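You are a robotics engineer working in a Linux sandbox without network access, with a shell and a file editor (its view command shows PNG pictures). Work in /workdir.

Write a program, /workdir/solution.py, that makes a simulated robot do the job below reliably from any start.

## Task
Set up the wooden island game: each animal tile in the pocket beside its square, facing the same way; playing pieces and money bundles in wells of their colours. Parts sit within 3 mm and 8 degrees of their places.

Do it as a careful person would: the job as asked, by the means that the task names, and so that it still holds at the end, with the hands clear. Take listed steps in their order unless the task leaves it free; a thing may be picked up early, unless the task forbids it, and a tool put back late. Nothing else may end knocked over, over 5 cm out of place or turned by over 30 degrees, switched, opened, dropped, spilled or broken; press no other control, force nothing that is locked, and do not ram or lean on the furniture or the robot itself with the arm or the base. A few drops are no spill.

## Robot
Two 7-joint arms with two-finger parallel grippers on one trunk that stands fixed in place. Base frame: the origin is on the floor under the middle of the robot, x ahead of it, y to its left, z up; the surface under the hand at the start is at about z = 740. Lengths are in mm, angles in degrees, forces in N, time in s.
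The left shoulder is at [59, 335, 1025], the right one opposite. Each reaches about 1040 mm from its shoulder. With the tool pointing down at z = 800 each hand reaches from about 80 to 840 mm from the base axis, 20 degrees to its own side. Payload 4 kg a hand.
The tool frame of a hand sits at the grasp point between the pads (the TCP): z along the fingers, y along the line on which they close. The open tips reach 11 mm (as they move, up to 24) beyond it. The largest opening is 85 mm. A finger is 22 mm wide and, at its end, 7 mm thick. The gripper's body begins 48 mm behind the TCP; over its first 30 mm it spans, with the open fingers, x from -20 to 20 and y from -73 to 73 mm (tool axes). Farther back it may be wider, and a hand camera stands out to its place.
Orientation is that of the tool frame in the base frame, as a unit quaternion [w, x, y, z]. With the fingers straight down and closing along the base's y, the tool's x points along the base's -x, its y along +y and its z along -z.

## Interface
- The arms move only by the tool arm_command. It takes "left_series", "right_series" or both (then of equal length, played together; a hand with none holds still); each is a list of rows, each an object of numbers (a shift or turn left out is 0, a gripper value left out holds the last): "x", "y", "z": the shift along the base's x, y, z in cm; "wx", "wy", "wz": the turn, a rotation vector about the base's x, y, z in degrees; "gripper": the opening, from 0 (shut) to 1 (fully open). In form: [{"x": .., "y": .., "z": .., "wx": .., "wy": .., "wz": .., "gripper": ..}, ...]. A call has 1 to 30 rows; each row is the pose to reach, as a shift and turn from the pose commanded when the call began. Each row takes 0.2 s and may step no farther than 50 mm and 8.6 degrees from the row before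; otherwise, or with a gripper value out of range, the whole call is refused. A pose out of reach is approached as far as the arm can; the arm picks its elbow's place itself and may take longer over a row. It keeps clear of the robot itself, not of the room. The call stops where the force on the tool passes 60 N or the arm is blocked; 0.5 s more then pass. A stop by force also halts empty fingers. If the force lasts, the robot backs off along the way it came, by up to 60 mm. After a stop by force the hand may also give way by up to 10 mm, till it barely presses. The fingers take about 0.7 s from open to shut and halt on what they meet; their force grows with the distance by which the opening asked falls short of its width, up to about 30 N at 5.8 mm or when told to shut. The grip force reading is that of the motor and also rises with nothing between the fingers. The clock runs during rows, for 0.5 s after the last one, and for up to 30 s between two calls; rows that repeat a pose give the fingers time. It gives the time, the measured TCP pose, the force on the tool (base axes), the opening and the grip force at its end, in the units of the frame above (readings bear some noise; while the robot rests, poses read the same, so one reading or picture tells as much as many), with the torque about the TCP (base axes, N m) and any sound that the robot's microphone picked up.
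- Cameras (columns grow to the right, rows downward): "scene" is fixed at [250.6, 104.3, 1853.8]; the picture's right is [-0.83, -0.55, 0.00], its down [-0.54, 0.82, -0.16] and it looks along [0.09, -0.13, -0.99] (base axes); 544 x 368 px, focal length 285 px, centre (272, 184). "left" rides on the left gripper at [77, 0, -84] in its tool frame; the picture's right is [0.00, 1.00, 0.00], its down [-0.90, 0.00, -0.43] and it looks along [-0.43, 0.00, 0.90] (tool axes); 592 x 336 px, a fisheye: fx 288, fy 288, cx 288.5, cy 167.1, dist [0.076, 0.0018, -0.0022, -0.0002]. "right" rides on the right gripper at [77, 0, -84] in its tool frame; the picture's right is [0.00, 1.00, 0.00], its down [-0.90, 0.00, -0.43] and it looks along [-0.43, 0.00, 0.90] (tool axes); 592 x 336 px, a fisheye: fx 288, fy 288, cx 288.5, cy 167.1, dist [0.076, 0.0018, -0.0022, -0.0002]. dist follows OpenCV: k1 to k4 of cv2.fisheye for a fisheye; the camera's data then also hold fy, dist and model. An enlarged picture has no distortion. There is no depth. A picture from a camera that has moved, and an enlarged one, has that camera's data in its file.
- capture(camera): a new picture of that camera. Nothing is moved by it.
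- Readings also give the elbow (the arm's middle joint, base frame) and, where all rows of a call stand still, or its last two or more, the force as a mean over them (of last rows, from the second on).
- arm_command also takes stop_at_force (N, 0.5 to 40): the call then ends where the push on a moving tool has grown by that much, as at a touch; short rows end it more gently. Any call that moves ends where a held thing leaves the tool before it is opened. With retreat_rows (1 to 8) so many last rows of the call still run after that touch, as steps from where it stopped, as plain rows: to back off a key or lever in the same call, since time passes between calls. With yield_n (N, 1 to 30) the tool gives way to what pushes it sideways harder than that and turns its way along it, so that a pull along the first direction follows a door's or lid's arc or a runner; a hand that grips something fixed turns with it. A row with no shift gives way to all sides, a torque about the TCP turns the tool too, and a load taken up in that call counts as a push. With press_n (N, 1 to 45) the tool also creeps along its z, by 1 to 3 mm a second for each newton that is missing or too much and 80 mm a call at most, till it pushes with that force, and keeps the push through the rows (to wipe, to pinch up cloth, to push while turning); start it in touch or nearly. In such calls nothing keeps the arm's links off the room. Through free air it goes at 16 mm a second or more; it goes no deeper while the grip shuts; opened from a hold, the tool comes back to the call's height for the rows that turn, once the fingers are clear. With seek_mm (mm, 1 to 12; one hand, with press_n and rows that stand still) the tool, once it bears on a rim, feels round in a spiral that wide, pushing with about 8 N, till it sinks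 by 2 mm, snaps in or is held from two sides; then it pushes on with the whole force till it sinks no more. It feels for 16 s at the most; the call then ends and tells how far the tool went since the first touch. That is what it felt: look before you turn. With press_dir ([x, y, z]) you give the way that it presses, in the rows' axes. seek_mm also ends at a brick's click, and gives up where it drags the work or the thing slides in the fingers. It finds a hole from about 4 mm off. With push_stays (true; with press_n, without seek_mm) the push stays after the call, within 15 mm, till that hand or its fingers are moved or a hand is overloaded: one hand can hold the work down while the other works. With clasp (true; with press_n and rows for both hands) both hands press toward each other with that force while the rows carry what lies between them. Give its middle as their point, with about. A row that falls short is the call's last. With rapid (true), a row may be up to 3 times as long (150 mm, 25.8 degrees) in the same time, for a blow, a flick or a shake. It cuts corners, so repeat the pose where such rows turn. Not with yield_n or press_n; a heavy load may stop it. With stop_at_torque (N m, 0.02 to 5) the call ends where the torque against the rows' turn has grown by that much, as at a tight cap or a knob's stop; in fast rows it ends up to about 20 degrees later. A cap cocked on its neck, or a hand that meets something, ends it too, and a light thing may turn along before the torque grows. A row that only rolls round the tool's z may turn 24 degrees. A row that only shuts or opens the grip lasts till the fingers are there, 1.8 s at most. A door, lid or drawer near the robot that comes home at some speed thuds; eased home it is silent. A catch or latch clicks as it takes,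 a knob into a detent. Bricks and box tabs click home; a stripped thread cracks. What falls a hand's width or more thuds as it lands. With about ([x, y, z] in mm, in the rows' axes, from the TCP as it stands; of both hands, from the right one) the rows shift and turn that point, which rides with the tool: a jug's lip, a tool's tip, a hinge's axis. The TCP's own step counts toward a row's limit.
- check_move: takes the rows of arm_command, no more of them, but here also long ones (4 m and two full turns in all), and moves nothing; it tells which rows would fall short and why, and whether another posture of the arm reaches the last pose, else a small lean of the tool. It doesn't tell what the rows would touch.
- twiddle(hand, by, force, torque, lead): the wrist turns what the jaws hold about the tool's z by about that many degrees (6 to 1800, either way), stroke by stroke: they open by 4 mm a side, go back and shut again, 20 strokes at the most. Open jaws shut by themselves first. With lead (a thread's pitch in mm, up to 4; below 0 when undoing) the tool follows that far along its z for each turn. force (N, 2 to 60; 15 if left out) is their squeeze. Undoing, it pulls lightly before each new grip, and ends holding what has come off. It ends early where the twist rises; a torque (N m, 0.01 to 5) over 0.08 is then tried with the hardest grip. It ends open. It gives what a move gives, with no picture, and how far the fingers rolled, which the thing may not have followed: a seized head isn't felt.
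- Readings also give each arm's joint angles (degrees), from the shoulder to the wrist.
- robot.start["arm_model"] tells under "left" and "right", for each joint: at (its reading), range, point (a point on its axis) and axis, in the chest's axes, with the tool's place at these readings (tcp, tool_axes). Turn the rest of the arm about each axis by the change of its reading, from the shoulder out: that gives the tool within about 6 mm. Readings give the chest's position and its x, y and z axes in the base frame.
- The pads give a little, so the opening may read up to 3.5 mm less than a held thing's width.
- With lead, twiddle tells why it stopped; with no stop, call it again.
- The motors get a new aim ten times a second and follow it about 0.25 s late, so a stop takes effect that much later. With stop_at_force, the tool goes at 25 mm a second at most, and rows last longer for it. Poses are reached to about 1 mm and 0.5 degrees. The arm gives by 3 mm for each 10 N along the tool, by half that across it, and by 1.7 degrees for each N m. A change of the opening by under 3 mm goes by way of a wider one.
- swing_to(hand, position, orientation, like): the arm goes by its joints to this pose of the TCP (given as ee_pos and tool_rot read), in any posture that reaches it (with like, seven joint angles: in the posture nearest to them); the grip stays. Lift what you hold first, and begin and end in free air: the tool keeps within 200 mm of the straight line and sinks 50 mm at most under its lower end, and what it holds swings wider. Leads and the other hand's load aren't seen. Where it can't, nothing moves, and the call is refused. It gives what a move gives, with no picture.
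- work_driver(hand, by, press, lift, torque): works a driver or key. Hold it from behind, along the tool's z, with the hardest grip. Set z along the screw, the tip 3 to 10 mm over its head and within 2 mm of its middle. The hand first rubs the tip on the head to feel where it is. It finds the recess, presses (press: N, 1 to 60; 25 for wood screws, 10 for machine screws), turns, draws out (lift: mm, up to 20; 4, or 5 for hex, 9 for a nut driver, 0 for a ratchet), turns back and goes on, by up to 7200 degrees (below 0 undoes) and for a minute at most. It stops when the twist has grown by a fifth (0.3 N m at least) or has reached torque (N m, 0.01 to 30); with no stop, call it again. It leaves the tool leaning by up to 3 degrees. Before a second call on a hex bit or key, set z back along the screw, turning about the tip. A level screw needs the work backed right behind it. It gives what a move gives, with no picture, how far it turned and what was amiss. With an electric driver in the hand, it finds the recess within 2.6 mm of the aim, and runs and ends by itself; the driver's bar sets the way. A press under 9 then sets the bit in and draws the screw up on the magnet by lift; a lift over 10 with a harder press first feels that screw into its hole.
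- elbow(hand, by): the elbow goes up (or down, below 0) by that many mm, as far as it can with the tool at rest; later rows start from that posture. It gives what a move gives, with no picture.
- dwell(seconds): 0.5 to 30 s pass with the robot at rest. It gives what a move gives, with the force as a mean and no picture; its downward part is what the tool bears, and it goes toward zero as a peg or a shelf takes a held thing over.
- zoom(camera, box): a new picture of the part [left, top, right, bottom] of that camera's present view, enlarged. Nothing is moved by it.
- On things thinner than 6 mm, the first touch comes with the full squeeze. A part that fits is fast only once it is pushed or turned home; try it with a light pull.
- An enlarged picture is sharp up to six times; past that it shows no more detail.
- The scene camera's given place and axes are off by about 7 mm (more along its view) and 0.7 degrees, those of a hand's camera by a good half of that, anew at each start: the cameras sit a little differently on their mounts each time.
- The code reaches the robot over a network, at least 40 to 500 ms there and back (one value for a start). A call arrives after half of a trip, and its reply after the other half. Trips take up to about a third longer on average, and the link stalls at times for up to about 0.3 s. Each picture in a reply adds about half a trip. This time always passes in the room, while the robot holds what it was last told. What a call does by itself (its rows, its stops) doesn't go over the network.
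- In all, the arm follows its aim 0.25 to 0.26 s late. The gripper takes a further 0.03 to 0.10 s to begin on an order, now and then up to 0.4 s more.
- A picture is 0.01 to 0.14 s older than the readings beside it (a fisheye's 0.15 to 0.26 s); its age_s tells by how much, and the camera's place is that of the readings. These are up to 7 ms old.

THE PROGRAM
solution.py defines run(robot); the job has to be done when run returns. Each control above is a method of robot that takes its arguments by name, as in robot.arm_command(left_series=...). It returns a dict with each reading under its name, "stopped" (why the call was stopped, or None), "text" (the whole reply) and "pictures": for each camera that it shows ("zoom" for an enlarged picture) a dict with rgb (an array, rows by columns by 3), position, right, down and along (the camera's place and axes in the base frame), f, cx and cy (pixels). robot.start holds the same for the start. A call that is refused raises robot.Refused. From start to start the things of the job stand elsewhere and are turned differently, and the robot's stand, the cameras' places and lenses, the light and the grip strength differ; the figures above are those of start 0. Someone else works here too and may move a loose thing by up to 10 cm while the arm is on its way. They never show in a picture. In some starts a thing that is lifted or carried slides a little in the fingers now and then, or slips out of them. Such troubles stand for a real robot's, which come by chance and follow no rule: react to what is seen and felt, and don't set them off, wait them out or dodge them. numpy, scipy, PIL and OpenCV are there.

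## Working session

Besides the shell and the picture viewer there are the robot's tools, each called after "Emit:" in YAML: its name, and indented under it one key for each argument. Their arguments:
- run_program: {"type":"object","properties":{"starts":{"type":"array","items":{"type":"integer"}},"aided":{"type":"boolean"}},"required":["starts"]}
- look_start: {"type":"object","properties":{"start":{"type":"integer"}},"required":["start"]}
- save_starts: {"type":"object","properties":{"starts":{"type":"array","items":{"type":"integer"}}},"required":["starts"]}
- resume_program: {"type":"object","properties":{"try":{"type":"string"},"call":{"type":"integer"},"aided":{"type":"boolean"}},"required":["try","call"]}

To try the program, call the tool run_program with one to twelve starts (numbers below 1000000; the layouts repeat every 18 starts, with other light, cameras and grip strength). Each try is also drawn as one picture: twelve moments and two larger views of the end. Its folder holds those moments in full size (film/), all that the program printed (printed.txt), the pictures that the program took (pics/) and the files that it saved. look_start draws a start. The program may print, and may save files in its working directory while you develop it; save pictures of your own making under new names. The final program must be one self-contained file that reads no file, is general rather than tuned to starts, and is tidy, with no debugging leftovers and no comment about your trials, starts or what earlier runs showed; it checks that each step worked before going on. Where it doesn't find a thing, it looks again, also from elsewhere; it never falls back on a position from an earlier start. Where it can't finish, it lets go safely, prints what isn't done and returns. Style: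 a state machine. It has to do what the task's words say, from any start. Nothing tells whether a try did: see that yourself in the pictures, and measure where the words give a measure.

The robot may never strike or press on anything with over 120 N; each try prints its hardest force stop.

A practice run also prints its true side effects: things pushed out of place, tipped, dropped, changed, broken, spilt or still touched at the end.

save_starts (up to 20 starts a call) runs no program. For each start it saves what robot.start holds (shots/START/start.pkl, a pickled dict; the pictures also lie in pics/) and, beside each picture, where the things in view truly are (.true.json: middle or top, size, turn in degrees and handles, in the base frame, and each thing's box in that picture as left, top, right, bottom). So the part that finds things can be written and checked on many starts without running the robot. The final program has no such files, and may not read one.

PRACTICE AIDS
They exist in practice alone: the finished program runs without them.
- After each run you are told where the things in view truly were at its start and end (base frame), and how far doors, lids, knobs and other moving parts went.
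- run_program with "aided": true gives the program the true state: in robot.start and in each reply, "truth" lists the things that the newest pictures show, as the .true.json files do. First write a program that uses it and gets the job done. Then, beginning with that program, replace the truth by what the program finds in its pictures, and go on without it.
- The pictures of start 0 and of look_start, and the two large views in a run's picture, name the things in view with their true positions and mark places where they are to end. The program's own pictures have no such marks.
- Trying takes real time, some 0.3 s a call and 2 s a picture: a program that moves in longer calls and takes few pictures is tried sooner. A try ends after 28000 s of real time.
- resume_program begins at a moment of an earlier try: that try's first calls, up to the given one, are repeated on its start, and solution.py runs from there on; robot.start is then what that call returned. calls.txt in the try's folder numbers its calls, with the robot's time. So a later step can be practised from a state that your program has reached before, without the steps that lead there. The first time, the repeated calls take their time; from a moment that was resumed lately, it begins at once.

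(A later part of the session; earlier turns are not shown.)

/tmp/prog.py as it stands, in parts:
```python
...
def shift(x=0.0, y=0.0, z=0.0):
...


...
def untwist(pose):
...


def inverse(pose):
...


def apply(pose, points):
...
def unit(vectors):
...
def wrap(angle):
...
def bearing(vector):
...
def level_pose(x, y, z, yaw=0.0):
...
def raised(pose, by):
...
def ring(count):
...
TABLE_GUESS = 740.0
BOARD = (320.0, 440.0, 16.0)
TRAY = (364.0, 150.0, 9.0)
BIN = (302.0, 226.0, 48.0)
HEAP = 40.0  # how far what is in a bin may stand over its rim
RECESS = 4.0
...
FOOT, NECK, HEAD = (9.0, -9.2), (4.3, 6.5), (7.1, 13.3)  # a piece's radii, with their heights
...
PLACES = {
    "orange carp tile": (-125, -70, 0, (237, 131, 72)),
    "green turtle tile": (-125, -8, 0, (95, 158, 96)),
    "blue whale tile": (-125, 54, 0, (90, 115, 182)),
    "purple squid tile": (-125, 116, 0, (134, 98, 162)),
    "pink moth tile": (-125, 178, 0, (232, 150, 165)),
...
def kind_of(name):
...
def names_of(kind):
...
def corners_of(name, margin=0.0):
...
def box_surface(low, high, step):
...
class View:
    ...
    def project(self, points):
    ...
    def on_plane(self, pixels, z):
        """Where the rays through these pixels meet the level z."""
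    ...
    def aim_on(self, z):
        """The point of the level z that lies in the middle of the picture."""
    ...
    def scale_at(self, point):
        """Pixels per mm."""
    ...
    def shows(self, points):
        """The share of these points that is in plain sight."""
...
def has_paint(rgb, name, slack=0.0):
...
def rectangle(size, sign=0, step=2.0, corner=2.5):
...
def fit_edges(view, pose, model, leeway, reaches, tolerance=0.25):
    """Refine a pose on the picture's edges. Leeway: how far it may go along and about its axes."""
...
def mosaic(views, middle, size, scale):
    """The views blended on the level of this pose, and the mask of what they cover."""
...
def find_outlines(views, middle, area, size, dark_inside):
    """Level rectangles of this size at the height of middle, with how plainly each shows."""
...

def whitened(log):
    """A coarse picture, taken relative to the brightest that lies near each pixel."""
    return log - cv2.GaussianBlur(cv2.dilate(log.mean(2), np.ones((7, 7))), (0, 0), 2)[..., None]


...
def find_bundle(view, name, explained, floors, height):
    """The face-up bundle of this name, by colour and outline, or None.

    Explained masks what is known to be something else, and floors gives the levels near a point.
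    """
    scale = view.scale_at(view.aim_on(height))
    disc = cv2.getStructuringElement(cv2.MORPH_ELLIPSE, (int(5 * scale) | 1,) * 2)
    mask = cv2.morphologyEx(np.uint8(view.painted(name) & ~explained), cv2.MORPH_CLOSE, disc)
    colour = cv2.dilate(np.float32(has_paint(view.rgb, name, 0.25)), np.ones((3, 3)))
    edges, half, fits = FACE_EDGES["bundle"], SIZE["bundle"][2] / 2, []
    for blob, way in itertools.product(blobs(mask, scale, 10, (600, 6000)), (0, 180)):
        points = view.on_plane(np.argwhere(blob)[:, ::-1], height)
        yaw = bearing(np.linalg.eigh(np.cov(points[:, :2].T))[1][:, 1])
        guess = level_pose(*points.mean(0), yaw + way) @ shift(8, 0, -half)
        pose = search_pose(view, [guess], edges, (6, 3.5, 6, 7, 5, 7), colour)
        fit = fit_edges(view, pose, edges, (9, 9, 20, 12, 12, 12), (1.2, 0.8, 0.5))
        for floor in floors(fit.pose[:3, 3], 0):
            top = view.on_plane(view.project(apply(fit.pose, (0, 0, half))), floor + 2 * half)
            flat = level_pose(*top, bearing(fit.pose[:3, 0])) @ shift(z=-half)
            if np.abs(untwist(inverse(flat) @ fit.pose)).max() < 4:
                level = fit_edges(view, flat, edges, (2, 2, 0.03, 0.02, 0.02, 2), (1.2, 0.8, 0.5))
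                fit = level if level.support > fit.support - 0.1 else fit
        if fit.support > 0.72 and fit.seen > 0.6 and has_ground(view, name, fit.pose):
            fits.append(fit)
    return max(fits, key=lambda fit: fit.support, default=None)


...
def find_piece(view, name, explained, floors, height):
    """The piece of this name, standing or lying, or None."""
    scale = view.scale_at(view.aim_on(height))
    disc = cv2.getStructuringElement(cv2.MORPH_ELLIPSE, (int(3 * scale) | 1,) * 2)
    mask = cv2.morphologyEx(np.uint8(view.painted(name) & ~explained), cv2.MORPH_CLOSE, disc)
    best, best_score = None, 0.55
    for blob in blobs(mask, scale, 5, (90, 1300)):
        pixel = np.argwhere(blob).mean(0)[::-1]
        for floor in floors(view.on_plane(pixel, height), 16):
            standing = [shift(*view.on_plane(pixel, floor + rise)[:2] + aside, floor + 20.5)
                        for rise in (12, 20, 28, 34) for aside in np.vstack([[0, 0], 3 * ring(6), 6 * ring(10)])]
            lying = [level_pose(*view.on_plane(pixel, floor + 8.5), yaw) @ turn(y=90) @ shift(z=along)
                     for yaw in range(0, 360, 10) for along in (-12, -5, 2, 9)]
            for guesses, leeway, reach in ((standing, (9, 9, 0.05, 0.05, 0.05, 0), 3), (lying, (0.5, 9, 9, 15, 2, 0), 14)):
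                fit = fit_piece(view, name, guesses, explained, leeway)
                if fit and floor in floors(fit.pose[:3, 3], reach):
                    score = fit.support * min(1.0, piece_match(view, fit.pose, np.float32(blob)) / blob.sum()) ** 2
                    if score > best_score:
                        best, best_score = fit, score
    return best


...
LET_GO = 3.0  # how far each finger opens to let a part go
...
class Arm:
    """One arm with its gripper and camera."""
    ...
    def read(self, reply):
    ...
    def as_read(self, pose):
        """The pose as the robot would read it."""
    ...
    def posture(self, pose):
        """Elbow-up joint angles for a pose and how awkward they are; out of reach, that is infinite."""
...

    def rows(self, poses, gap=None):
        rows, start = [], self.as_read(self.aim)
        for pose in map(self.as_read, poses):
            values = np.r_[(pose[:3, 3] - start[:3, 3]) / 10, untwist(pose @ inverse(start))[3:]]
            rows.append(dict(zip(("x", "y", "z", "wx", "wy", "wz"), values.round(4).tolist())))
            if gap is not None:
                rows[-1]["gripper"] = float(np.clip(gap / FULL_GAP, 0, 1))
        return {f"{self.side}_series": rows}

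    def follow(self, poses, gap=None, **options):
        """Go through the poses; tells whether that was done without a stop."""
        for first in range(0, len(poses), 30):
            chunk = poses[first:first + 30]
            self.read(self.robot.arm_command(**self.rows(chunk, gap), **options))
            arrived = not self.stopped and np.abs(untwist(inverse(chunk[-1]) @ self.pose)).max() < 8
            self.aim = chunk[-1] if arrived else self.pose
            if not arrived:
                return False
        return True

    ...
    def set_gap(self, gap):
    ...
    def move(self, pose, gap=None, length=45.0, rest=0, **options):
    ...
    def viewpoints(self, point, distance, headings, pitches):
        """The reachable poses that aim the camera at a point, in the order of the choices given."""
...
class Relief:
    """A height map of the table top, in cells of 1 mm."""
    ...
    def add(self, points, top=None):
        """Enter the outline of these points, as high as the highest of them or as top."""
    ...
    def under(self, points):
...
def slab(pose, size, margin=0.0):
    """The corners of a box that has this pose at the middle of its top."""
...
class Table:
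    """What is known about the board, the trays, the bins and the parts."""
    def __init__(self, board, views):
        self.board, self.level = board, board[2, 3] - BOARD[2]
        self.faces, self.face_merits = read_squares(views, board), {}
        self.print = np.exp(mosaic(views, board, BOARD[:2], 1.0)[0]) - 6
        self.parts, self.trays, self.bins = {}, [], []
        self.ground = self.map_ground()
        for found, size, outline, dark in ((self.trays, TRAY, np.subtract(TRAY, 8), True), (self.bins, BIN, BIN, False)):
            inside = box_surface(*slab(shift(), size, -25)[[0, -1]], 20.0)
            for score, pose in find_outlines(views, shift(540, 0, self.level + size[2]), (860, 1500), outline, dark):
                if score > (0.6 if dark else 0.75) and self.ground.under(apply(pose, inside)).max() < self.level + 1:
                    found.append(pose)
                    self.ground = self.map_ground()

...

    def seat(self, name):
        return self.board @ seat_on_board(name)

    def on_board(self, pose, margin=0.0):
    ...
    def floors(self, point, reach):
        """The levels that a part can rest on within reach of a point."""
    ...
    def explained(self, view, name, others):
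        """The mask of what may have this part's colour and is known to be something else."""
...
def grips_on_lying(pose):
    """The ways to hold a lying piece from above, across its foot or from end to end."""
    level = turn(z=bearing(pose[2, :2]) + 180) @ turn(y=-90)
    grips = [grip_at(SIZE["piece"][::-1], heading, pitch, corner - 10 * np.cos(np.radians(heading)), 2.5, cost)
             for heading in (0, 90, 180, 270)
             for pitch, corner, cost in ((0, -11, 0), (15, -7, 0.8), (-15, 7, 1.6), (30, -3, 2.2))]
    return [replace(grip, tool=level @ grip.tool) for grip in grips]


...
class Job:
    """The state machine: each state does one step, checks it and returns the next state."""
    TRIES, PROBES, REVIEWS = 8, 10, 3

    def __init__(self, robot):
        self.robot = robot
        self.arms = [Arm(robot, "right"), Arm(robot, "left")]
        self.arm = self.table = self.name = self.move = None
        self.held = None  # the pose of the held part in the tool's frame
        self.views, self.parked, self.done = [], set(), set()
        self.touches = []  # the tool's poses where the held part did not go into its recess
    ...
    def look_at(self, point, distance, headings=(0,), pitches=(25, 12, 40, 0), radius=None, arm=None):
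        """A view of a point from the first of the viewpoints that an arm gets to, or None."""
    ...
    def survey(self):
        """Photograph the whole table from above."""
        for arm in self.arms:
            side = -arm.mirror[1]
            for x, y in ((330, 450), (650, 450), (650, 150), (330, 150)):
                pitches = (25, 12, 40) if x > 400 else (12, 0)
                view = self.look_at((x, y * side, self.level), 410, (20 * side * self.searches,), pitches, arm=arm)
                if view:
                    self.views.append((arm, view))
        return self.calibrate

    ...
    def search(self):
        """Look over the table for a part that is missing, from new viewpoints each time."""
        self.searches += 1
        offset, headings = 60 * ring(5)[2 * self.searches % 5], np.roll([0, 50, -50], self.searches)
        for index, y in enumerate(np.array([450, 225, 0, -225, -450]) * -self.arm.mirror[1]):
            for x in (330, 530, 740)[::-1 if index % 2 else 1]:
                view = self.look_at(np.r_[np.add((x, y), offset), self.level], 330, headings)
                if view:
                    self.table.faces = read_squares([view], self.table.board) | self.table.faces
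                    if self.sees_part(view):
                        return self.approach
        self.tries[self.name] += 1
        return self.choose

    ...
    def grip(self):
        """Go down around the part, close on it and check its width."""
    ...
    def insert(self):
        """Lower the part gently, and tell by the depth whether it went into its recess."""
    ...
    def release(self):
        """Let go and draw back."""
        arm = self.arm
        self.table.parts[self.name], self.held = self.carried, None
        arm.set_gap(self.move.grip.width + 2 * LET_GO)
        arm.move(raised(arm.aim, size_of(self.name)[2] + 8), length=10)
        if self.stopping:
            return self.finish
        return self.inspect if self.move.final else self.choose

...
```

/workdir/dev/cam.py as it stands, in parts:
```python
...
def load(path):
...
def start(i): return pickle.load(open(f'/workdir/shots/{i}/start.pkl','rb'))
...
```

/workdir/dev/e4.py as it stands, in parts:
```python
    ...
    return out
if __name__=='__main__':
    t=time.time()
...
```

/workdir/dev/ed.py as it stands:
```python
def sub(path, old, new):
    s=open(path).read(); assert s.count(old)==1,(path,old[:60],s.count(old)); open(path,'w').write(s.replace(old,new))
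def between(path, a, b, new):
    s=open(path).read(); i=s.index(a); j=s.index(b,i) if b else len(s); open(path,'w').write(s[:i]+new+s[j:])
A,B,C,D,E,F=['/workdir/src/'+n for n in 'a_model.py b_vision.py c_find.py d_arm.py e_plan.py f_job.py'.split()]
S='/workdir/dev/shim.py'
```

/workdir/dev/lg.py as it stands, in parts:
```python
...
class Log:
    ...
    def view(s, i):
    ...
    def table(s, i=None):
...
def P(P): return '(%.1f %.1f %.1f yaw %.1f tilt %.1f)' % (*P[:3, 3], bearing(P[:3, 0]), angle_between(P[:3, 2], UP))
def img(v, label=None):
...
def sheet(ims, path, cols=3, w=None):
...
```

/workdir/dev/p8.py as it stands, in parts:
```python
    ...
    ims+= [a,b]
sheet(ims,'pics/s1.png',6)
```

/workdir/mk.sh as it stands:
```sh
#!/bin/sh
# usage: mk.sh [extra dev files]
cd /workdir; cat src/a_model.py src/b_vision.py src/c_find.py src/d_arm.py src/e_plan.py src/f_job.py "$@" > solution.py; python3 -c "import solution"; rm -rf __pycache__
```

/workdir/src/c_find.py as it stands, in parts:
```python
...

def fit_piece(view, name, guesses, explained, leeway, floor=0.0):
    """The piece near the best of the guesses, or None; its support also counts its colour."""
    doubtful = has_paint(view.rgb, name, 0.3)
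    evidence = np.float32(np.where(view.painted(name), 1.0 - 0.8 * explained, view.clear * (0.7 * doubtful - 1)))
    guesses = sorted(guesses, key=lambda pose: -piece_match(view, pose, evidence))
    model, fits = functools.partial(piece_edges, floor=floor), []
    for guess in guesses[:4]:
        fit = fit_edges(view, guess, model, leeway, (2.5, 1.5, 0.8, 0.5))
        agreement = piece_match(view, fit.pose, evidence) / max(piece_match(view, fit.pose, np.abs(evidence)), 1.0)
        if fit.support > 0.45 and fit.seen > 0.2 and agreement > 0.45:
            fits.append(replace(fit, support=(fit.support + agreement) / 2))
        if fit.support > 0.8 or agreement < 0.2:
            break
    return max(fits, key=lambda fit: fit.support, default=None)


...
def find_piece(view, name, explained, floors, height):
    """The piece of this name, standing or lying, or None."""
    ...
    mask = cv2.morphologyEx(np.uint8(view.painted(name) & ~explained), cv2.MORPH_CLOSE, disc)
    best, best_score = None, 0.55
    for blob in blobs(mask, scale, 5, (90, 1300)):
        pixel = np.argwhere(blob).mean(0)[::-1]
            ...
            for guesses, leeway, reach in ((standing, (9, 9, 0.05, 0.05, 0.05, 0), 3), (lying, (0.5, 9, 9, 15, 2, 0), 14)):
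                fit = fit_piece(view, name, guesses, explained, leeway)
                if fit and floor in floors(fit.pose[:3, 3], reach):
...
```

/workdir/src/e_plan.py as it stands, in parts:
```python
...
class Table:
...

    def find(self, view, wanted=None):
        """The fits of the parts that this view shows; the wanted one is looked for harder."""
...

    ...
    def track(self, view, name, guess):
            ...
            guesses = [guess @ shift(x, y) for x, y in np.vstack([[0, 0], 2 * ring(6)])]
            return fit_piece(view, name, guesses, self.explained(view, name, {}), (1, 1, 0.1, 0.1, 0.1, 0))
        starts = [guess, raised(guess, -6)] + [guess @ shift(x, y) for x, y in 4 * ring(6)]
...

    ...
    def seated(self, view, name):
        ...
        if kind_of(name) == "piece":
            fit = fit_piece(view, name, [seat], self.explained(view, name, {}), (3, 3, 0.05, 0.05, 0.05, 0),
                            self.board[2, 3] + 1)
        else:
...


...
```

```bash
cd /workdir; PYTHONPATH=dev python3 - <<'EOF'
from ed import *
between(C,'def fit_piece(','    guesses = sorted(','''def colour_evidence(view, name, explained):
    """1 where a view has a piece's colour, -1 where not, and less in its blurred rim and its dark, glossy sides."""
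    painted, value = view.painted(name), view.rgb.max(2)
    around = int(50 * view.scale_at(view.aim_on(TABLE_GUESS)))
    doubtful = (has_paint(view.rgb, name, 0.3) | (cv2.dilate(np.uint8(painted), np.ones((3, 3))) > 0)
                | (value < 0.55 * cv2.blur(value, (around, around))))
    return np.float32(np.where(painted, 1.0 - 0.8 * explained, view.clear * (0.8 * doubtful - 1)))


def fit_piece(view, guesses, evidence, leeway, floor=0.0):
    """The piece near the best of the guesses, or None; its support also counts its colour."""
''')
sub(C,'fit = fit_piece(view, name, guesses, explained, leeway)','fit = fit_piece(view, guesses, evidence, leeway)')
sub(C,'    best, best_score = None, 0.55\n','    evidence, best, best_score = colour_evidence(view, name, explained), None, 0.55\n')
sub(E,'fit_piece(view, name, guesses, self.explained(view, name, {}), (1, 1, 0.1, 0.1, 0.1, 0))','fit_piece(view, guesses, self.evidence(view, name), (1, 1, 0.1, 0.1, 0.1, 0))')
sub(E,'''fit_piece(view, name, [seat], self.explained(view, name, {}), (3, 3, 0.05, 0.05, 0.05, 0),
                            self.board[2, 3] + 1)''','fit_piece(view, [seat], self.evidence(view, name), (3, 3, 0.05, 0.05, 0.05, 0), self.board[2, 3] + 1)')
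sub(E,'    def find(self, view, wanted=None):','''    def evidence(self, view, name):
        return colour_evidence(view, name, self.explained(view, name, {}))

    def find(self, view, wanted=None):''')
EOF
OMP_NUM_THREADS=1 OPENBLAS_NUM_THREADS=1 python3 dev/e4.py > /tmp/e4b.txt; cat /tmp/e4b.txt
```

```text
blue playing piece Counter({'hit': 56, 'miss': 4, 'false': 2})
green playing piece Counter({'hit': 53, 'miss': 6})
yellow playing piece Counter({'hit': 47, 'miss': 8})
red playing piece Counter({'hit': 46, 'miss': 7})
lying Counter({'hit': 18})
miss 011_start3 54 green playing piece False 3.6 None None
miss 011_start3 63 yellow playing piece False 3.5 None None
false 011_start6 4 blue playing piece False 1.9 0.6 [-467.5  575.     0.6]
miss 011_start6 57 yellow playing piece False 3.4 None None
miss 011_start6 64 green playing piece False 3.5 None None
miss 011_start6 67 red playing piece False 3.4 None None
miss 011_start6 77 blue playing piece False 1.8 None None
miss 011_start6 82 blue playing piece False 3.4 None None
miss 011_start7 74 green playing piece False 3.6 None None
miss 011_start7 80 yellow playing piece False 3.7 None None
miss 011_start8 52 yellow playing piece False 3.5 None None
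miss 011_start8 57 green playing piece False 3.5 None None
miss 011_start8 60 red playing piece False 3.4 None None
miss 011_start8 130 blue playing piece False 1.3 None None
false 011_start10 5 blue playing piece False 1.0 0.62 [  25.8 -148.6  -12.1]
miss 011_start10 55 red playing piece False 3.9 None None
miss 011_start10 61 yellow playing piece False 3.3 None None
miss 011_start13 55 red playing piece False 3.6 None None
miss 011_start13 58 green playing piece False 3.7 None None
miss 011_start13 64 yellow playing piece False 3.5 None None
miss 011_start15 75 yellow playing piece False 3.6 None None
miss 011_start15 78 red playing piece False 3.6 None None
miss 011_start15 110 green playing piece False 3.5 None None
miss 011_start16 6 blue playing piece False 1.1 None None
miss 011_start16 64 red playing piece False 1.1 None None
miss 011_start16 85 yellow playing piece False 3.6 None None
miss 011_start16 88 red playing piece False 3.5 None None
139.9462902545929
```

```bash
cd /workdir; cat > dev/p9.py <<'EOF'
import sys; sys.path.insert(0,'/workdir/dev')
from lg import *
class R: start=pickle.load(open('/workdir/shots/8/start.pkl','rb'))
a=Arm(R,'left')
for x,y in ((330,450),(330,150),(290,530),(290,330),(290,110),(260,530),(260,330),(260,110),(650,530),(650,180)):
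    for d in (410,):
        out=[]
        for pitch in (25,18,12,0):
            v=a.viewpoints((x,y,740),d,(0,),(pitch,))
            if v: j,s=a.posture(v[0]); out.append('%d: %.1f %s tcp %s'%(pitch,s,j.round(),v[0][:3,3].round()))
        print(x,y,*out,sep='\n    ')
EOF
python3 dev/p9.py; grep "  view [0-7] " runs/011_start8/printed.txt
```

```text
330
    450
    25: 0.0 [-84. -22. -23. 128. -34.  64.  74.] tcp [ 299.  450. 1041.]
    18: 0.0 [-53. -12. -17. 120. -17.  58.  44.] tcp [ 336.  450. 1043.]
    12: 0.3 [-25.  -4.  -0. 113.  -6.  60.  28.] tcp [ 368.  450. 1040.]
    0: 0.0 [-34.  13. -21.  96.   5.  72.  12.] tcp [ 430.  450. 1026.]
330
    150
    25: 0.0 [ 36. -11. -18. 122.  20.  55. -65.] tcp [ 299.  150. 1041.]
    18: 0.2 [  4.  -6. -37. 115.   9.  57. -46.] tcp [ 336.  150. 1043.]
    12: 0.3 [ 37.   1.  -0. 108.   8.  62. -40.] tcp [ 368.  150. 1040.]
    0: 0.0 [ 13.  16. -17.  92.   5.  73. -32.] tcp [ 430.  150. 1026.]
290
    530
    25: 0.0 [-91. -12. -16. 123. -31.  65.  87.] tcp [ 259.  530. 1041.]
    18: 0.0 [-84.  -9. -25. 117. -21.  63.  67.] tcp [ 296.  530. 1043.]
    12: 0.3 [-44.  -2.  -0. 111.  -9.  63.  47.] tcp [ 328.  530. 1040.]
    0: 0.0 [-48.  13. -22.  97.   5.  71.  25.] tcp [ 390.  530. 1026.]
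290
    330
    25: 0.1 [-27. -36.  -9. 134. -15.  59.  23.] tcp [ 259.  330. 1041.]
    18: 0.0 [-40. -26. -22. 127. -17.  62.  25.] tcp [ 296.  330. 1043.]
    12: 0.0 [-33. -15. -25. 120.  -9.  62.  12.] tcp [ 328.  330. 1040.]
    0: 0.3 [  1.   5.  -0. 105.  -0.  70.  -1.] tcp [ 390.  330. 1026.]
290
    110
    25: 0.1 [ 42.  -9. -26. 120.  23.  60. -78.] tcp [ 259.  110. 1041.]
    18: 0.3 [ 58.  -4.  -0. 114.  17.  61. -65.] tcp [ 296.  110. 1043.]
    12: 0.3 [ 48.   1.  -0. 108.  10.  63. -52.] tcp [ 328.  110. 1040.]
    0: 0.0 [ 19.  15. -19.  94.   5.  72. -39.] tcp [ 390.  110. 1026.]
260
    530
    25: 0.1 [-98. -14. -14. 124. -30.  69.  95.] tcp [ 229.  530. 1041.]
    18: 0.0 [-84. -11. -19. 119. -22.  65.  73.] tcp [ 266.  530. 1043.]
    12: 0.2 [-90.  -6. -37. 114. -15.  65.  58.] tcp [ 298.  530. 1040.]
    0: 0.1 [-57.   9. -29. 101.   5.  71.  27.] tcp [ 360.  530. 1026.]
260
    330
    25: 0.2 [-20. -41.  -5. 135. -11.  63.  19.] tcp [ 229.  330. 1041.]
    18: 0.0 [-34. -30. -16. 129. -15.  64.  24.] tcp [ 266.  330. 1043.]
    12: 0.0 [-26. -19. -18. 123.  -8.  64.  11.] tcp [ 298.  330. 1040.]
    0: 0.3 [  1.   1.  -0. 110.  -0.  70.  -1.] tcp [ 360.  330. 1026.]
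260
    110
    25: 0.0 [ 53.  -9. -23. 121.  23.  63. -85.] tcp [ 229.  110. 1041.]
    18: 0.1 [ 28.  -7. -31. 116.  13.  62. -65.] tcp [ 266.  110. 1043.]
    12: 0.3 [ 52.  -2.   0. 111.  11.  64. -56.] tcp [ 298.  110. 1040.]
    0: 0.0 [ 17.  12. -24.  98.   5.  71. -42.] tcp [ 360.  110. 1026.]
650
    530
    25: 0.0 [-40.  25. -24.  82.   2.  51.  19.] tcp [ 619.  530. 1041.]
    18: 0.0 [-31.  34. -19.  65.   6.  66.  15.] tcp [ 656.  530. 1043.]
    12: 0.0 [-28.  43. -23.  46.  14.  81.  11.] tcp [ 688.  530. 1040.]
650
    180
    25: 0.1 [  2.  23. -26.  85.  26.  52. -37.] tcp [ 619.  180. 1041.]
    18: 0.0 [  6.  32. -20.  68.  19.  65. -27.] tcp [ 656.  180. 1043.]
    12: 0.0 [  9.  41. -16.  50.  15.  79. -22.] tcp [ 688.  180. 1040.]
  15.8    view 0 right f 417 j [-34.2 13.7 -20.2 95.5 4.9 71.8 12.8]
  19.0    view 1 right f 417 j [-26.5 21.2 -15.2 87.5 -0.3 47.4 13.5]
  23.7    view 2 right f 417 j [7.6 24.9 -23.2 83.1 26.2 53.6 -38.7]
  27.0    view 3 right f 417 j [33.5 0.8 -3.1 108.3 8.4 61.3 -39.9]
  35.0    view 4 left f 417 j [-35.7 13.9 -22.2 95.4 5.5 71.8 12.5]
  38.2    view 5 left f 417 j [-26.5 21.4 -15.2 87.0 -0.4 48.1 13.8]
  42.9    view 6 left f 417 j [7.5 24.9 -22.9 82.9 25.2 53.7 -38.0]
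  46.2    view 7 left f 417 j [31.8 0.9 -4.6 108.1 8.3 61.6 -39.9]
```

```bash
cd /workdir; cat > dev/p10.py <<'EOF'
import sys; sys.path.insert(0,'/workdir/dev')
from lg import *
def tints(views, pose, size):
    log, seen = mosaic(views, pose, size, 0.1)
    return (log - log.mean(2, keepdims=True))[seen]
for s in (8,16,3,6,7,10,13,15):
    L=Log(f'runs/011_start{s}')
    n=next(i for i,r in enumerate(L.recs) if r['board'] is not None)
    views=[L.view(i) for i in range(n)]
    T=L.table(n)
    bare=np.median(tints(views,shift(x=BOARD[0])@T.board,BOARD[:2]),0)
    res=find_outlines(views,shift(100,0,32)@level_pose(*T.board[:3,3]),(860,1500),BIN,False)
    print(s,bare,[(round(float(a),2),p[:2,3].round().tolist(),round(float(np.mean(np.linalg.norm(tints(views,p,BIN[:2])-bare,axis=1)<0.15)),2)) for a,p in res[:5]])
EOF
python3 dev/p10.py
```

```text
8 [ 0.24  0.04 -0.27] [(1.0, [649.0, -386.0], 0.04), (0.84, [357.0, -398.0], 0.82), (0.82, [425.0, 150.0], 0.29), (0.75, [437.0, 429.0], 0.27), (0.72, [428.0, -151.0], 0.62)]
16 [ 0.22  0.04 -0.25] [(1.0, [649.0, -384.0], 0.03), (0.88, [427.0, 150.0], 0.32), (0.84, [357.0, -398.0], 0.85), (0.71, [427.0, 405.0], 0.24), (0.7, [449.0, -118.0], 0.5)]
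3 [ 0.22  0.03 -0.25] [(1.0, [647.0, -438.0], 0.02), (0.95, [647.0, 578.0], 0.01), (0.93, [427.0, 162.0], 0.24), (0.76, [438.0, 396.0], 0.2), (0.72, [420.0, -277.0], 0.65)]
6 [ 0.23  0.04 -0.27] [(1.0, [747.0, -536.0], 0.02), (1.0, [747.0, 478.0], 0.01), (0.9, [471.0, -530.0], 0.86), (0.85, [518.0, -177.0], 0.39), (0.84, [516.0, 72.0], 0.16)]
7 [ 0.22  0.03 -0.25] [(1.0, [649.0, -486.0], 0.02), (0.94, [647.0, 526.0], 0.02), (0.84, [427.0, 120.0], 0.24), (0.73, [420.0, -110.0], 0.4), (0.69, [435.0, 349.0], 0.25)]
10 [ 0.22  0.03 -0.25] [(1.0, [649.0, 478.0], 0.02), (0.93, [651.0, -536.0], 0.02), (0.86, [427.0, -124.0], 0.34), (0.74, [366.0, 122.0], 0.3), (0.67, [544.0, 261.0], 0.42)]
13 [ 0.23  0.03 -0.27] [(1.0, [747.0, -438.0], 0.02), (0.98, [749.0, 576.0], 0.01), (0.96, [515.0, 162.0], 0.18), (0.78, [515.0, -220.0], 0.45), (0.71, [351.0, -27.0], 0.33)]
15 [ 0.23  0.03 -0.26] [(1.0, [649.0, -486.0], 0.02), (0.92, [647.0, 527.0], 0.01), (0.85, [425.0, 132.0], 0.25), (0.8, [428.0, -127.0], 0.43)]
```

```bash
cd /workdir; for s in 6 7 8 13 15 16; do grep -B9 -A7 "CHECK" runs/011_start$s/printed.txt | grep "CHECK\|view\|plan\|swing" | cut -c1-260; echo; done; python3 - <<'EOF'
import pickle
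s=pickle.load(open('/workdir/shots/8/start.pkl','rb'))
print([j['range'] for j in s['arm_model']['left']['joints']] if 'joints' in s['arm_model']['left'] else s['arm_model']['left'])
EOF
```

```text
 433.5    view 37 right f 515 j [-16.2 30.2 -11.8 114.4 10.4 36.5 -95.2]
 433.5    plan right head 270 pitch 0 [0.0 0.0 18.3] w 54.0 gap 67.0 cost 1.4 final 0.5s
 441.9    CHECK right hand would fall short: row 14, 15, 16 (row 14: joint 7 at its end (1 is at the shoulder); short by 4.0 mm and 81.0 degrees; another posture of the arm reaches the last pose)
 451.9    swing True right [637.3 -84.3 900.1] off [0.0 -0.4 -0.0]
 454.9    view 38 right f 416 j [14.3 58.4 -20.2 61.7 19.5 62.9 55.5]

 245.3    plan left head 0 pitch -15 [2.2 0.0 22.8] w 40.0 gap 53.0 cost 4.2 final 0.7s
 258.3    CHECK left hand would fall short: row 14, 15, 16, 17, 18, 19, 20 (row 14: joint 7 at its end (1 is at the shoulder); short by 6.0 mm and 53.0 degrees; another posture of the arm reaches the last pose)
 268.2    swing True left [535.7 -94.7 899.6] off [0.1 -0.3 0.3]
 270.9    view 22 left f 419 j [32.7 55.2 -28.8 74.1 44.9 52.9 103.8]

 221.9    view 20 left f 527 j [60.9 52.0 -23.6 68.9 19.7 64.0 61.3]
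 221.9    plan left head 180 pitch 0 [0.0 -0.0 20.7] w 40.0 gap 53.0 cost 1.7 final 0.5s
 228.6    CHECK left hand would fall short: row 14, 15, 16, 17, 18, 19, 20 (row 14: joint 6, 7 at its end (1 is at the shoulder); short by 5.0 mm and 39.0 degrees; another posture of the arm reaches the last pose)
 237.1    STOP #100 swing_to stopped (left hand): the held thing left the tool; the commanded pose is now the measured one
 237.1    swing False left [412.9 303.6 900.0] off [30.9 -85.7 3.7]

 511.7    view 47 right f 519 j [-1.3 29.7 -11.4 114.7 9.5 36.4 -108.9]
 511.7    plan right head 270 pitch 0 [0.0 0.0 18.3] w 54.0 gap 67.0 cost 1.6 final 0.9s
 519.9    CHECK right hand would fall short: row 26, 27, 28, 29 (row 26: joint 7 at its end (1 is at the shoulder); short by 4.0 mm and 97.0 degrees; another posture of the arm reaches the last pose)
 530.4    swing True right [637.3 14.0 899.9] off [0.3 0.1 -0.3]
 533.4    view 48 right f 416 j [24.4 65.1 -18.7 45.7 17.6 71.3 51.3]

 389.0    plan right head 270 pitch 0 [0.0 0.0 18.3] w 54.0 gap 67.0 cost 2.3 final 0.6s
 397.8    CHECK right hand would fall short: row 26, 27, 28, 29 (row 26: joint 7 at its end (1 is at the shoulder); short by 4.0 mm and 79.0 degrees; another posture of the arm reaches the last pose)
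 407.8    swing True right [538.9 -31.9 899.8] off [-0.2 0.2 -0.3]
 410.9    view 34 right f 416 j [23.3 50.4 -15.7 78.8 14.8 52.9 47.6]
 498.4    view 42 right f 512 j [-42.3 24.3 -17.2 130.1 14.5 29.2 -26.7]
 498.4    plan right head 270 pitch 0 [0.0 0.0 18.3] w 54.0 gap 67.0 cost 1.5 final 0.7s
 506.0    CHECK right hand would fall short: row 13, 14, 15, 16, 17 (row 13: joint 7 at its end (1 is at the shoulder); short by 6.0 mm and 42.0 degrees; another posture of the arm reaches the last pose)
 515.1    swing True right [410.5 205.0 899.8] off [-0.1 -0.3 -0.1]
 518.1    view 43 right f 416 j [45.8 61.1 -27.0 58.0 25.7 65.8 109.5]

1551.5    view 127 left f 490 j [-22.0 58.2 -21.0 58.9 19.7 78.8 -92.1]
1551.5    plan left head 270 pitch 0 [0.0 0.0 12.2] w 72.0 gap 85.0 cost 1.7 final 0.6s
1560.3    CHECK left hand would fall short: row 15, 16, 17 (row 15: joint 6, 7 at its end (1 is at the shoulder); short by 4.0 mm and 56.0 degrees; another posture of the arm reaches the last pose)
1569.8    swing True left [413.0 93.0 899.6] off [0.2 -0.1 -0.2]
1573.1    view 128 left f 416 j [20.4 38.7 -19.7 109.5 22.0 35.4 35.2]

{'at': [10.99, 22.77, 47.98, 84.72, -16.97, 80.03, -142.3], 'range': [[-175.0, 175.0], [-126.0, 126.0], [-175.0, 175.0], [2.0, 145.0], [-175.0, 175.0], [-117.0, 117.0], [-175.0, 175.0]], 'point': [[60.0, 330.0, -128.4], [61.0, 335.3, 0.0], [142.2, 326.0, 194.0], [225.6, 305.5, 386.1], [391.5, 426.0, 348.2], [474.2, 489.6, 329.9], [474.3, 489.5, 162.4]], 'axis': [[0.0, 0.0, -1.0], [0.1907, 0.9817, 0.0], [0.3799, -0.0738, 0.9221], [-0.5448, 0.7877, 0.2875], [0.7793, 0.6022, -0.173], [-0.6115, 0.7913, 0.0], [0.0, 0.0, -1.0]], 'slides': [False, False, False, False, False, False, False], 'tcp': [474.3, 489.5, 20.4], 'tool_axes': [[-1.0, 0.0, 0.0], [0.0, 1.0, 0.0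], [0.0, 0.0, -1.0]]}
```

```bash
cd /workdir; cat > dev/e5.py <<'EOF'
import sys; sys.path.insert(0,'/workdir/dev')
from lg import *
for run in sys.argv[1:]:
    L=Log('runs/'+run); last={}; touched=set()
    for i,r in enumerate(L.recs):
        if r['held'] is not None: touched.add(r['name'])
        for n,t in r['truth'].items():
            c=np.array(t['centre'])
            if n in last and np.linalg.norm(c-last[n])>2.5 and (n not in touched or (n in r['done'] and n!=r['name'] and last[n+'d'])): print(run,i,'while',r['name'],'|',n,last[n],c, 'DONE' if n in r['done'] else '')
            last[n]=c; last[n+'d']=n in r['done']
EOF
python3 dev/e5.py 011_start{3,6,7,8,10,13,15,16} 010_start0 010_start6; grep -n "heron" runs/011_start7/printed.txt | cut -c1-140 | head -20
```

```text
011_start6 15 while grey heron tile | grey heron tile [ 334. -295.  755.] [ 513. -217.  761.] 
011_start7 15 while grey heron tile | grey heron tile [ 265. -253.  755.] [ 293. -265.  755.] 
011_start7 31 while brown snail tile | brown snail tile [395. 507. 746.] [485. 256. 760.] 
011_start7 71 while green playing piece | green playing piece [ 521. -313.  769.] [ 426. -234.  769.] 
011_start8 21 while black hen tile | black hen tile [ 233. -232.  755.] [455. 140. 762.] 
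011_start8 78 while blue playing piece | blue playing piece [684. 469. 760.] [406. 156. 760.] 
011_start16 41 while yellow fish tile | yellow fish tile [ 529. -223.  755.] [ 522. -158.  755.] 
010_start6 49 while brown snail tile | brown snail tile [362. 418. 746.] [667.  44. 762.] 
61: 110.9    found grey heron tile (266.0 -253.9 755.6 yaw 0.9 tilt 0.2) 0.91 1.00 err [1.0 -0.9 0.6]
84: 110.9 APPROACH grey heron tile try 1 #48 real 410
92: 156.7    found grey heron tile (264.6 -253.2 755.1 yaw 0.8 tilt 0.2) 0.87 1.00 err [-0.4 -0.2 0.1]
95: 156.7 GRIP grey heron tile try 1 #54 real 445
100: 164.6 APPROACH grey heron tile try 2 #58 real 452
106: 174.3    found grey heron tile (292.6 -265.4 755.0 yaw 0.0 tilt 0.2) 0.81 1.00 err [-0.4 -0.4 0.0]
108: 174.3 GRIP grey heron tile try 2 #63 real 466
113: 183.6 CARRY grey heron tile try 2 #67 real 474
115: 188.2 ALIGN grey heron tile try 2 #69 real 481
117: 189.2    track grey heron tile (414.8 -165.2 778.0 yaw 90.6 tilt 0.1) [0.3 -0.6 0.0 -0.0 -0.1 0.4] 0.84 0.84 err [-0.2 -0.2 -1.0]
118: 189.2    track grey heron tile (414.8 -165.2 778.0 yaw 90.6 tilt 0.1) [0.3 -0.6 0.0 -0.0 -0.1 0.4] 0.84 0.84 err [-0.2 -0.2 -1.0]
120: 189.2 INSERT grey heron tile try 2 #71 real 485
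123: 194.0    IN grey heron tile [-0.2 0.1 -0.1 -0.1 -0.0 0.3]
124: 194.0 RELEASE grey heron tile try 2 #73 real 491
127: 196.2 INSPECT grey heron tile try 2 #75 real 494
131: 198.8    SEATED grey heron tile err [-0.3 0.0 0.1]
538: 656.0    found grey heron tile (413.0 -166.2 758.3 yaw 90.6 tilt 0.3) 0.88 1.00 err [-0.0 -1.2 0.3]
543: 668.5    found grey heron tile (412.8 -165.4 758.2 yaw 90.5 tilt 0.0) 0.93 1.00 err [-0.2 -0.4 0.2]
552: 682.6    found grey heron tile (413.9 -165.1 758.4 yaw 90.6 tilt 0.2) 0.94 1.00 err [0.9 -0.1 0.4]
560: 693.8    found grey heron tile (414.3 -165.3 759.7 yaw 90.7 tilt 0.5) 0.88 0.66 err [1.3 -0.3 1.7]
```

```bash
cd /workdir; PYTHONPATH=dev python3 - <<'EOF'
from ed import *
sub(C,'def whitened(log):','''def tints_within(views, middle, size):
    """The colours, without their brightness, that the views show within a level rectangle."""
    log, seen = mosaic(views, middle, size[:2], 0.1)
    return (log - log.mean(2, keepdims=True))[seen]


def whitened(log):''')
between(E,'        for found, size, outline, dark in','    def seat(self','''        self.add_containers(views)

    def add_containers(self, views):
        """Find the trays and the bins. Neither overlaps anything, and a bin has not the table's colour."""
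        x, y = self.board[:2, 3]
        bare = np.median(tints_within(views, shift(x + BOARD[0], y, self.level), BOARD), 0)
        for found, size, outline, dark in ((self.trays, TRAY, np.subtract(TRAY, 8), True), (self.bins, BIN, BIN, False)):
            inside = box_surface(*slab(shift(), size, -25)[[0, -1]], 20.0)
            for score, pose in find_outlines(views, shift(x + 100, y, self.level + size[2]), (860, 1500), outline, dark):
                if (score > (0.6 if dark else 0.75) and self.ground.under(apply(pose, inside)).max() < self.level + 1
                        and (dark or np.mean(np.linalg.norm(tints_within(views, pose, size) - bare, axis=1) < 0.15) < 0.3)):
                    found.append(pose)
                    self.ground = self.map_ground()

    def map_ground(self):
        ground = Relief(np.full(Relief.SHAPE, self.level, np.float32))
        ground.add(slab(self.board, BOARD))
        for name in names_of("tile") + names_of("bundle"):
            ground.add(apply(self.seat(name), corners_of(name, -1.0)), self.board[2, 3] - RECESS)
        for pose in self.trays:
            ground.add(slab(pose, TRAY))
        for pose in self.bins:
            ground.add(slab(pose, BIN, 3))
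            ground.add(slab(raised(pose, HEAP), BIN, -25))
        return ground

''')
sub(C,'''            for guesses, leeway, reach in ((standing, (9, 9, 0.05, 0.05, 0.05, 0), 3), (lying, (0.5, 9, 9, 15, 2, 0), 14)):''',
'''            for guesses, leeway in ((standing, (9, 9, 0.05, 0.05, 0.05, 0)), (lying, (0.5, 9, 9, 15, 2, 0))):''')
sub(C,'if fit and floor in floors(fit.pose[:3, 3], reach):','if fit and floor in floors(apply(fit.pose, (0, 0, FOOT[1] - 5)), 4):')
sub(C,'for floor in floors(view.on_plane(pixel, height), 16):','for floor in floors(view.on_plane(pixel, height), 20):')
between(C,'        for floor in floors(fit.pose[:3, 3], 0):','        if fit.support > 0.72','''        flats = [level_pose(*view.on_plane(view.project(apply(fit.pose, (0, 0, half))), floor + 2 * half),
                            bearing(fit.pose[:3, 0])) @ shift(z=-half) for floor in floors(fit.pose[:3, 3], 22)]
        level = max((fit_edges(view, flat, edges, (2, 2, 0.03, 0.02, 0.02, 2), (1.2, 0.8, 0.5)) for flat in flats
                     if np.abs(untwist(inverse(flat) @ fit.pose)).max() < 4), key=lambda fit: fit.support, default=fit)
        fit = level if level.support > fit.support - 0.1 else fit
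''')
sub(E,'''corner - 10 * np.cos(np.radians(heading)), 2.5, cost)
             for heading in (0, 90, 180, 270)
''','''corner - 10 * np.cos(np.radians(heading)), low,
                     cost + 2.5 * (low > 5))
             for heading in (0, 90, 180, 270) for low in (2.5, 5.5)
''')
between(D,'    def rows(self','            rows.append(','''    def rows(self, poses, gap=None):
        rows, start, turned = [], self.as_read(self.aim), np.zeros(3)
        for pose in map(self.as_read, poses):
            short = untwist(pose @ inverse(start))[3:]
            turned = min(short, short - 360 * unit(short), key=lambda vector: np.linalg.norm(vector - turned))
            values = np.r_[(pose[:3, 3] - start[:3, 3]) / 10, turned]
''')
sub(D,'''            self.read(self.robot.arm_command(**self.rows(chunk, gap), **options))
''','''            try:
                self.read(self.robot.arm_command(**self.rows(chunk, gap), **options))
            except self.robot.Refused:
                return False
''')
sub(F,'''((330, 450), (650, 450), (650, 150), (330, 150)):
                pitches = (25, 12, 40) if x > 400 else (12, 0)''','''((290, 330), (290, 530), (650, 530), (650, 180), (290, 130)):
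                pitches = (25, 12, 40) if x > 400 else (18, 12, 0)''')
sub(F,'''        offset, headings = 60 * ring(5)[2 * self.searches % 5], np.roll([0, 50, -50], self.searches)
''','''        middle = self.table.board[:2, 3] + 60 * ring(5)[2 * self.searches % 5]
        headings = np.roll([0, 50, -50], self.searches)
''')
sub(F,'''            for x in (330, 530, 740)[::-1 if index % 2 else 1]:
                view = self.look_at(np.r_[np.add((x, y), offset), self.level], 330, headings)''','''            for x in (-120, 80, 280)[::-1 if index % 2 else 1]:
                view = self.look_at(np.r_[middle + (x, y), self.level], 330, headings)''')
sub(F,'''        self.table.parts[self.name], self.held = self.carried, None
        arm.set_gap(self.move.grip.width + 2 * LET_GO)''','''        self.table.parts[self.name], self.held = self.move.goal, None
        arm.set_gap(self.move.grip.width + 2 * LET_GO)''')
sub(F,'TRIES, PROBES, REVIEWS = 8, 10, 3','TRIES, PROBES, REVIEWS = 10, 10, 3')
EOF
./mk.sh dev/shim.py; cat > dev/e6.py <<'EOF'
import sys; sys.path.insert(0,'/workdir/dev')
from lg import *
import multiprocessing as mp, time
cv2.setNumThreads(1)
def one(run):
    L=Log('runs/'+run); out=[]
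    n=next(i for i,r in enumerate(L.recs) if r['board'] is not None)
    views=[L.view(i) for i in range(n)]
    T=Table(L.recs[n]['board'],views); truth=L.recs[n]['truth']
    best={}
    for view in views:
        for name, fit in T.find(view).items():
            merit = fit.support * fit.seen * view.scale_at(fit.pose[:3, 3]) ** 0.2
            if merit > best.get(name, 0.0): best[name], T.parts[name] = merit, fit.pose
    s='%s bins %s trays %d missing %s bad %s'%(run,[p[:2,3].round().tolist() for p in T.bins],len(T.trays),[n for n in PLACES if n not in T.parts],[(n,(p[:3,3]-truth[n]['centre']).round()) for n,p in T.parts.items() if n in truth and np.linalg.norm(p[:3,3]-truth[n]['centre'])>6])
    return s+'\n    '+' '.join(n[:4]+P(p) for n,p in T.parts.items() if kind_of(n)=='bundle')
if __name__=='__main__':
    with mp.Pool(2) as p:
        for s in p.imap(one,sys.argv[1:]): print(s,flush=True)
EOF
export OMP_NUM_THREADS=1 OPENBLAS_NUM_THREADS=1; time python3 dev/e6.py 011_start{3,6,7,8,10,13,15,16}
```

```text
011_start3 bins [[647.0, -438.0], [647.0, 578.0]] trays 2 missing [] bad []
    gree(548.2 -229.4 757.0 yaw 82.4 tilt 0.0) purp(695.6 -188.1 748.0 yaw 101.6 tilt 0.0) pink(604.5 425.0 755.3 yaw -21.1 tilt 12.3) blue(660.5 231.0 743.9 yaw -94.2 tilt 2.0)
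011_start6 bins [[747.0, -536.0], [747.0, 478.0]] trays 2 missing [] bad []
    purp(799.2 -304.3 748.1 yaw 80.6 tilt 0.0) gree(789.7 -143.0 748.1 yaw 90.6 tilt 0.0) blue(470.2 421.4 748.1 yaw -100.8 tilt 0.0) pink(808.9 241.5 748.1 yaw -101.7 tilt 0.0)
011_start7 bins [[649.0, -486.0], [647.0, 526.0]] trays 2 missing ['blue whale tile'] bad []
    gree(700.3 48.6 747.6 yaw 110.7 tilt 0.0) purp(686.6 -132.8 747.6 yaw 13.9 tilt 0.0) pink(515.2 371.3 756.6 yaw -2.3 tilt 0.0) blue(700.7 325.5 747.6 yaw -88.1 tilt 0.0)
011_start8 bins [[649.0, -386.0]] trays 2 missing [] bad []
    gree(684.6 -229.3 746.3 yaw -170.2 tilt 18.6) purp(668.6 -146.5 748.4 yaw -56.7 tilt 7.0) pink(502.7 405.9 757.0 yaw 63.4 tilt 0.0) blue(675.1 340.1 748.0 yaw 113.3 tilt 0.0)
011_start10 bins [[649.0, 478.0], [651.0, -536.0]] trays 2 missing [] bad []
    purp(677.4 -291.5 747.4 yaw 122.0 tilt 0.0) gree(711.0 -156.5 747.4 yaw -96.2 tilt 0.0) pink(312.8 437.3 747.4 yaw -46.9 tilt 0.0) blue(658.0 157.5 747.4 yaw -146.2 tilt 0.0)
011_start13 bins [[747.0, -438.0], [749.0, 576.0]] trays 2 missing [] bad []
    purp(427.5 -420.7 747.9 yaw 3.6 tilt 0.0) gree(657.3 -266.5 756.9 yaw -1.2 tilt 0.0) pink(782.1 351.7 747.9 yaw -71.1 tilt 0.0) blue(772.6 176.4 747.9 yaw -113.9 tilt 0.0)
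011_start15 bins [[649.0, -486.0], [647.0, 527.0]] trays 2 missing ['blue whale tile'] bad []
    gree(528.1 -276.3 756.8 yaw -161.9 tilt 0.0) purp(674.5 -237.6 747.8 yaw -0.5 tilt 0.0) pink(385.9 463.1 747.8 yaw -115.4 tilt 0.0) blue(643.3 188.4 747.8 yaw 118.5 tilt 0.0)
011_start16 bins [[649.0, -384.0]] trays 2 missing ['blue whale tile', 'black hen tile', 'blue money bundle'] bad []
    gree(428.2 -217.9 756.6 yaw -164.0 tilt 0.0) purp(643.3 -125.8 745.4 yaw -85.1 tilt 4.7) pink(603.0 470.6 754.5 yaw -175.5 tilt 11.7)
real	4m49.316s
user	8m53.358s
sys	0m14.303s
```

```bash
cd /workdir; cat > dev/e7.py <<'EOF'
import sys; sys.path.insert(0,'/workdir/dev')
from lg import *
import multiprocessing as mp, time, collections
cv2.setNumThreads(1)
def one(run):
    L=Log('runs/'+run); out=[]
    n=next(i for i,r in enumerate(L.recs) if r['board'] is not None)
    T=L.table(n)
    T.bins=[T.board@shift(234.5,y*507,32) for y in (-1,1)]; T.ground=T.map_ground()
    first={}
    for r in L.recs:
        for k,p in r['parts'].items(): first.setdefault(k,p)
    moved=set()
    for i,r in enumerate(L.recs):
        if r['held'] is not None: moved.add(r['name']); continue
        v=L.view(i)
        height = min(float(T.ground.under(v.aim_on(T.level))) / 2 + T.level / 2 + 17, T.level + 25)
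        others={o:p for o,p in r['parts'].items() if T.on_board(p)}
        for name in names_of('bundle'):
            pose=first.get(name) if name not in moved else shift(410,425,757) if run=='011_start8' and name[:4]=='blue' else None
            if pose is None or v.shows(apply(pose,corners_of(name,2)))<.99: continue
            f=find_bundle(v,name,T.explained(v,name,others),T.floors,height+3)
            e=f and (f.pose-pose)[:3,3].round(1)
            res='miss' if not f else 'hit' if np.abs(e).max()<8 and abs(wrap(bearing(f.pose[:3,0])-bearing(pose[:3,0])))<8 else 'false'
            out.append((res,run,i,name,round(v.scale_at(pose[:3,3]),1),f and round(f.support,2),e))
    return out
if __name__=='__main__':
    t=time.time()
    runs=sys.argv[1:] or ['011_start%d'%s for s in (3,6,7,8,10,13,15,16)]
    with mp.Pool(2) as p: res=sum(p.map(one,runs,1),[])
    for name in names_of('bundle'): print(name,collections.Counter(r[0] for r in res if r[3]==name))
    for r in res:
        if r[0]!='hit' or r[5]<.9: print(*r)
    print(time.time()-t)
EOF
export OMP_NUM_THREADS=1 OPENBLAS_NUM_THREADS=1; python3 dev/e7.py
```

```text
green money bundle Counter({'hit': 41, 'false': 2})
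pink money bundle Counter({'hit': 22, 'miss': 6})
purple money bundle Counter({'hit': 36, 'miss': 1})
blue money bundle Counter({'hit': 29, 'miss': 13})
hit 011_start3 70 blue money bundle 2.9 0.88 [ 0.1 -0.8  4.2]
hit 011_start6 5 pink money bundle 1.0 0.85 [ 1. -0.  0.]
miss 011_start6 60 blue money bundle 1.5 None None
hit 011_start6 92 purple money bundle 2.8 0.86 [ 0.1  0.8 -0. ]
miss 011_start7 64 pink money bundle 1.3 None None
miss 011_start7 84 pink money bundle 3.0 None None
miss 011_start8 48 pink money bundle 1.8 None None
miss 011_start8 92 pink money bundle 2.9 None None
miss 011_start8 98 blue money bundle 2.8 None None
miss 011_start8 99 blue money bundle 1.8 None None
miss 011_start8 100 blue money bundle 1.4 None None
miss 011_start8 101 blue money bundle 2.3 None None
miss 011_start8 104 blue money bundle 2.6 None None
miss 011_start8 105 blue money bundle 1.8 None None
miss 011_start8 106 blue money bundle 1.4 None None
miss 011_start8 107 blue money bundle 2.3 None None
miss 011_start8 135 blue money bundle 1.3 None None
miss 011_start8 156 blue money bundle 1.3 None None
miss 011_start10 62 pink money bundle 2.8 None None
hit 011_start10 69 green money bundle 3.2 0.88 [ 0.3 -0.1 -0. ]
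false 011_start13 65 green money bundle 3.0 0.92 [-8.2 58.3 -0. ]
false 011_start13 66 green money bundle 2.7 0.95 [-8.6 57.9 -0. ]
miss 011_start15 79 pink money bundle 1.9 None None
miss 011_start15 96 blue money bundle 1.5 None None
miss 011_start16 4 blue money bundle 1.2 None None
miss 011_start16 64 purple money bundle 1.1 None None
120.38907504081726
```

```bash
cd /workdir; cat > dev/p11.py <<'EOF'
import sys; sys.path.insert(0,'/workdir/dev')
from lg import *
ims=[]
for s,i,c in ((6,60,'blue'),(7,64,'pink'),(7,84,'pink'),(8,92,'pink'),(8,99,'blue'),(10,62,'pink'),(15,96,'blue'),(16,4,'blue'),(16,64,'purple')):
    name=c+' money bundle'
    L=Log(f'runs/011_start{s}'); v=L.view(i)
    pose=next(r['parts'][name] for r in L.recs if name in r['parts']) if (s,i)!=(8,99) else shift(410,425,757)
    T=L.table(max(i,15)); ex=T.explained(v,name,{})
    x,y=np.int32(v.project(pose[:3,3])); h=int(70*v.scale_at(pose[:3,3])); sl=np.s_[max(y-h,0):y+h,max(x-h,0):x+h]
    a=cv2.resize(img(v)[sl],(290,290)); m=np.dstack([v.painted(name)*255]*2+[np.maximum(v.painted(name)*255,ex*128)]).astype(np.uint8); b=cv2.resize(m[sl],(290,290))
    cv2.putText(a,'%d v%d'%(s,i),(4,20),0,.6,(255,255,255),2)
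    ims+=[a,b]
sheet(ims,'pics/s1.png',6)
EOF
python3 dev/p11.py
```

```text
(no output)
```

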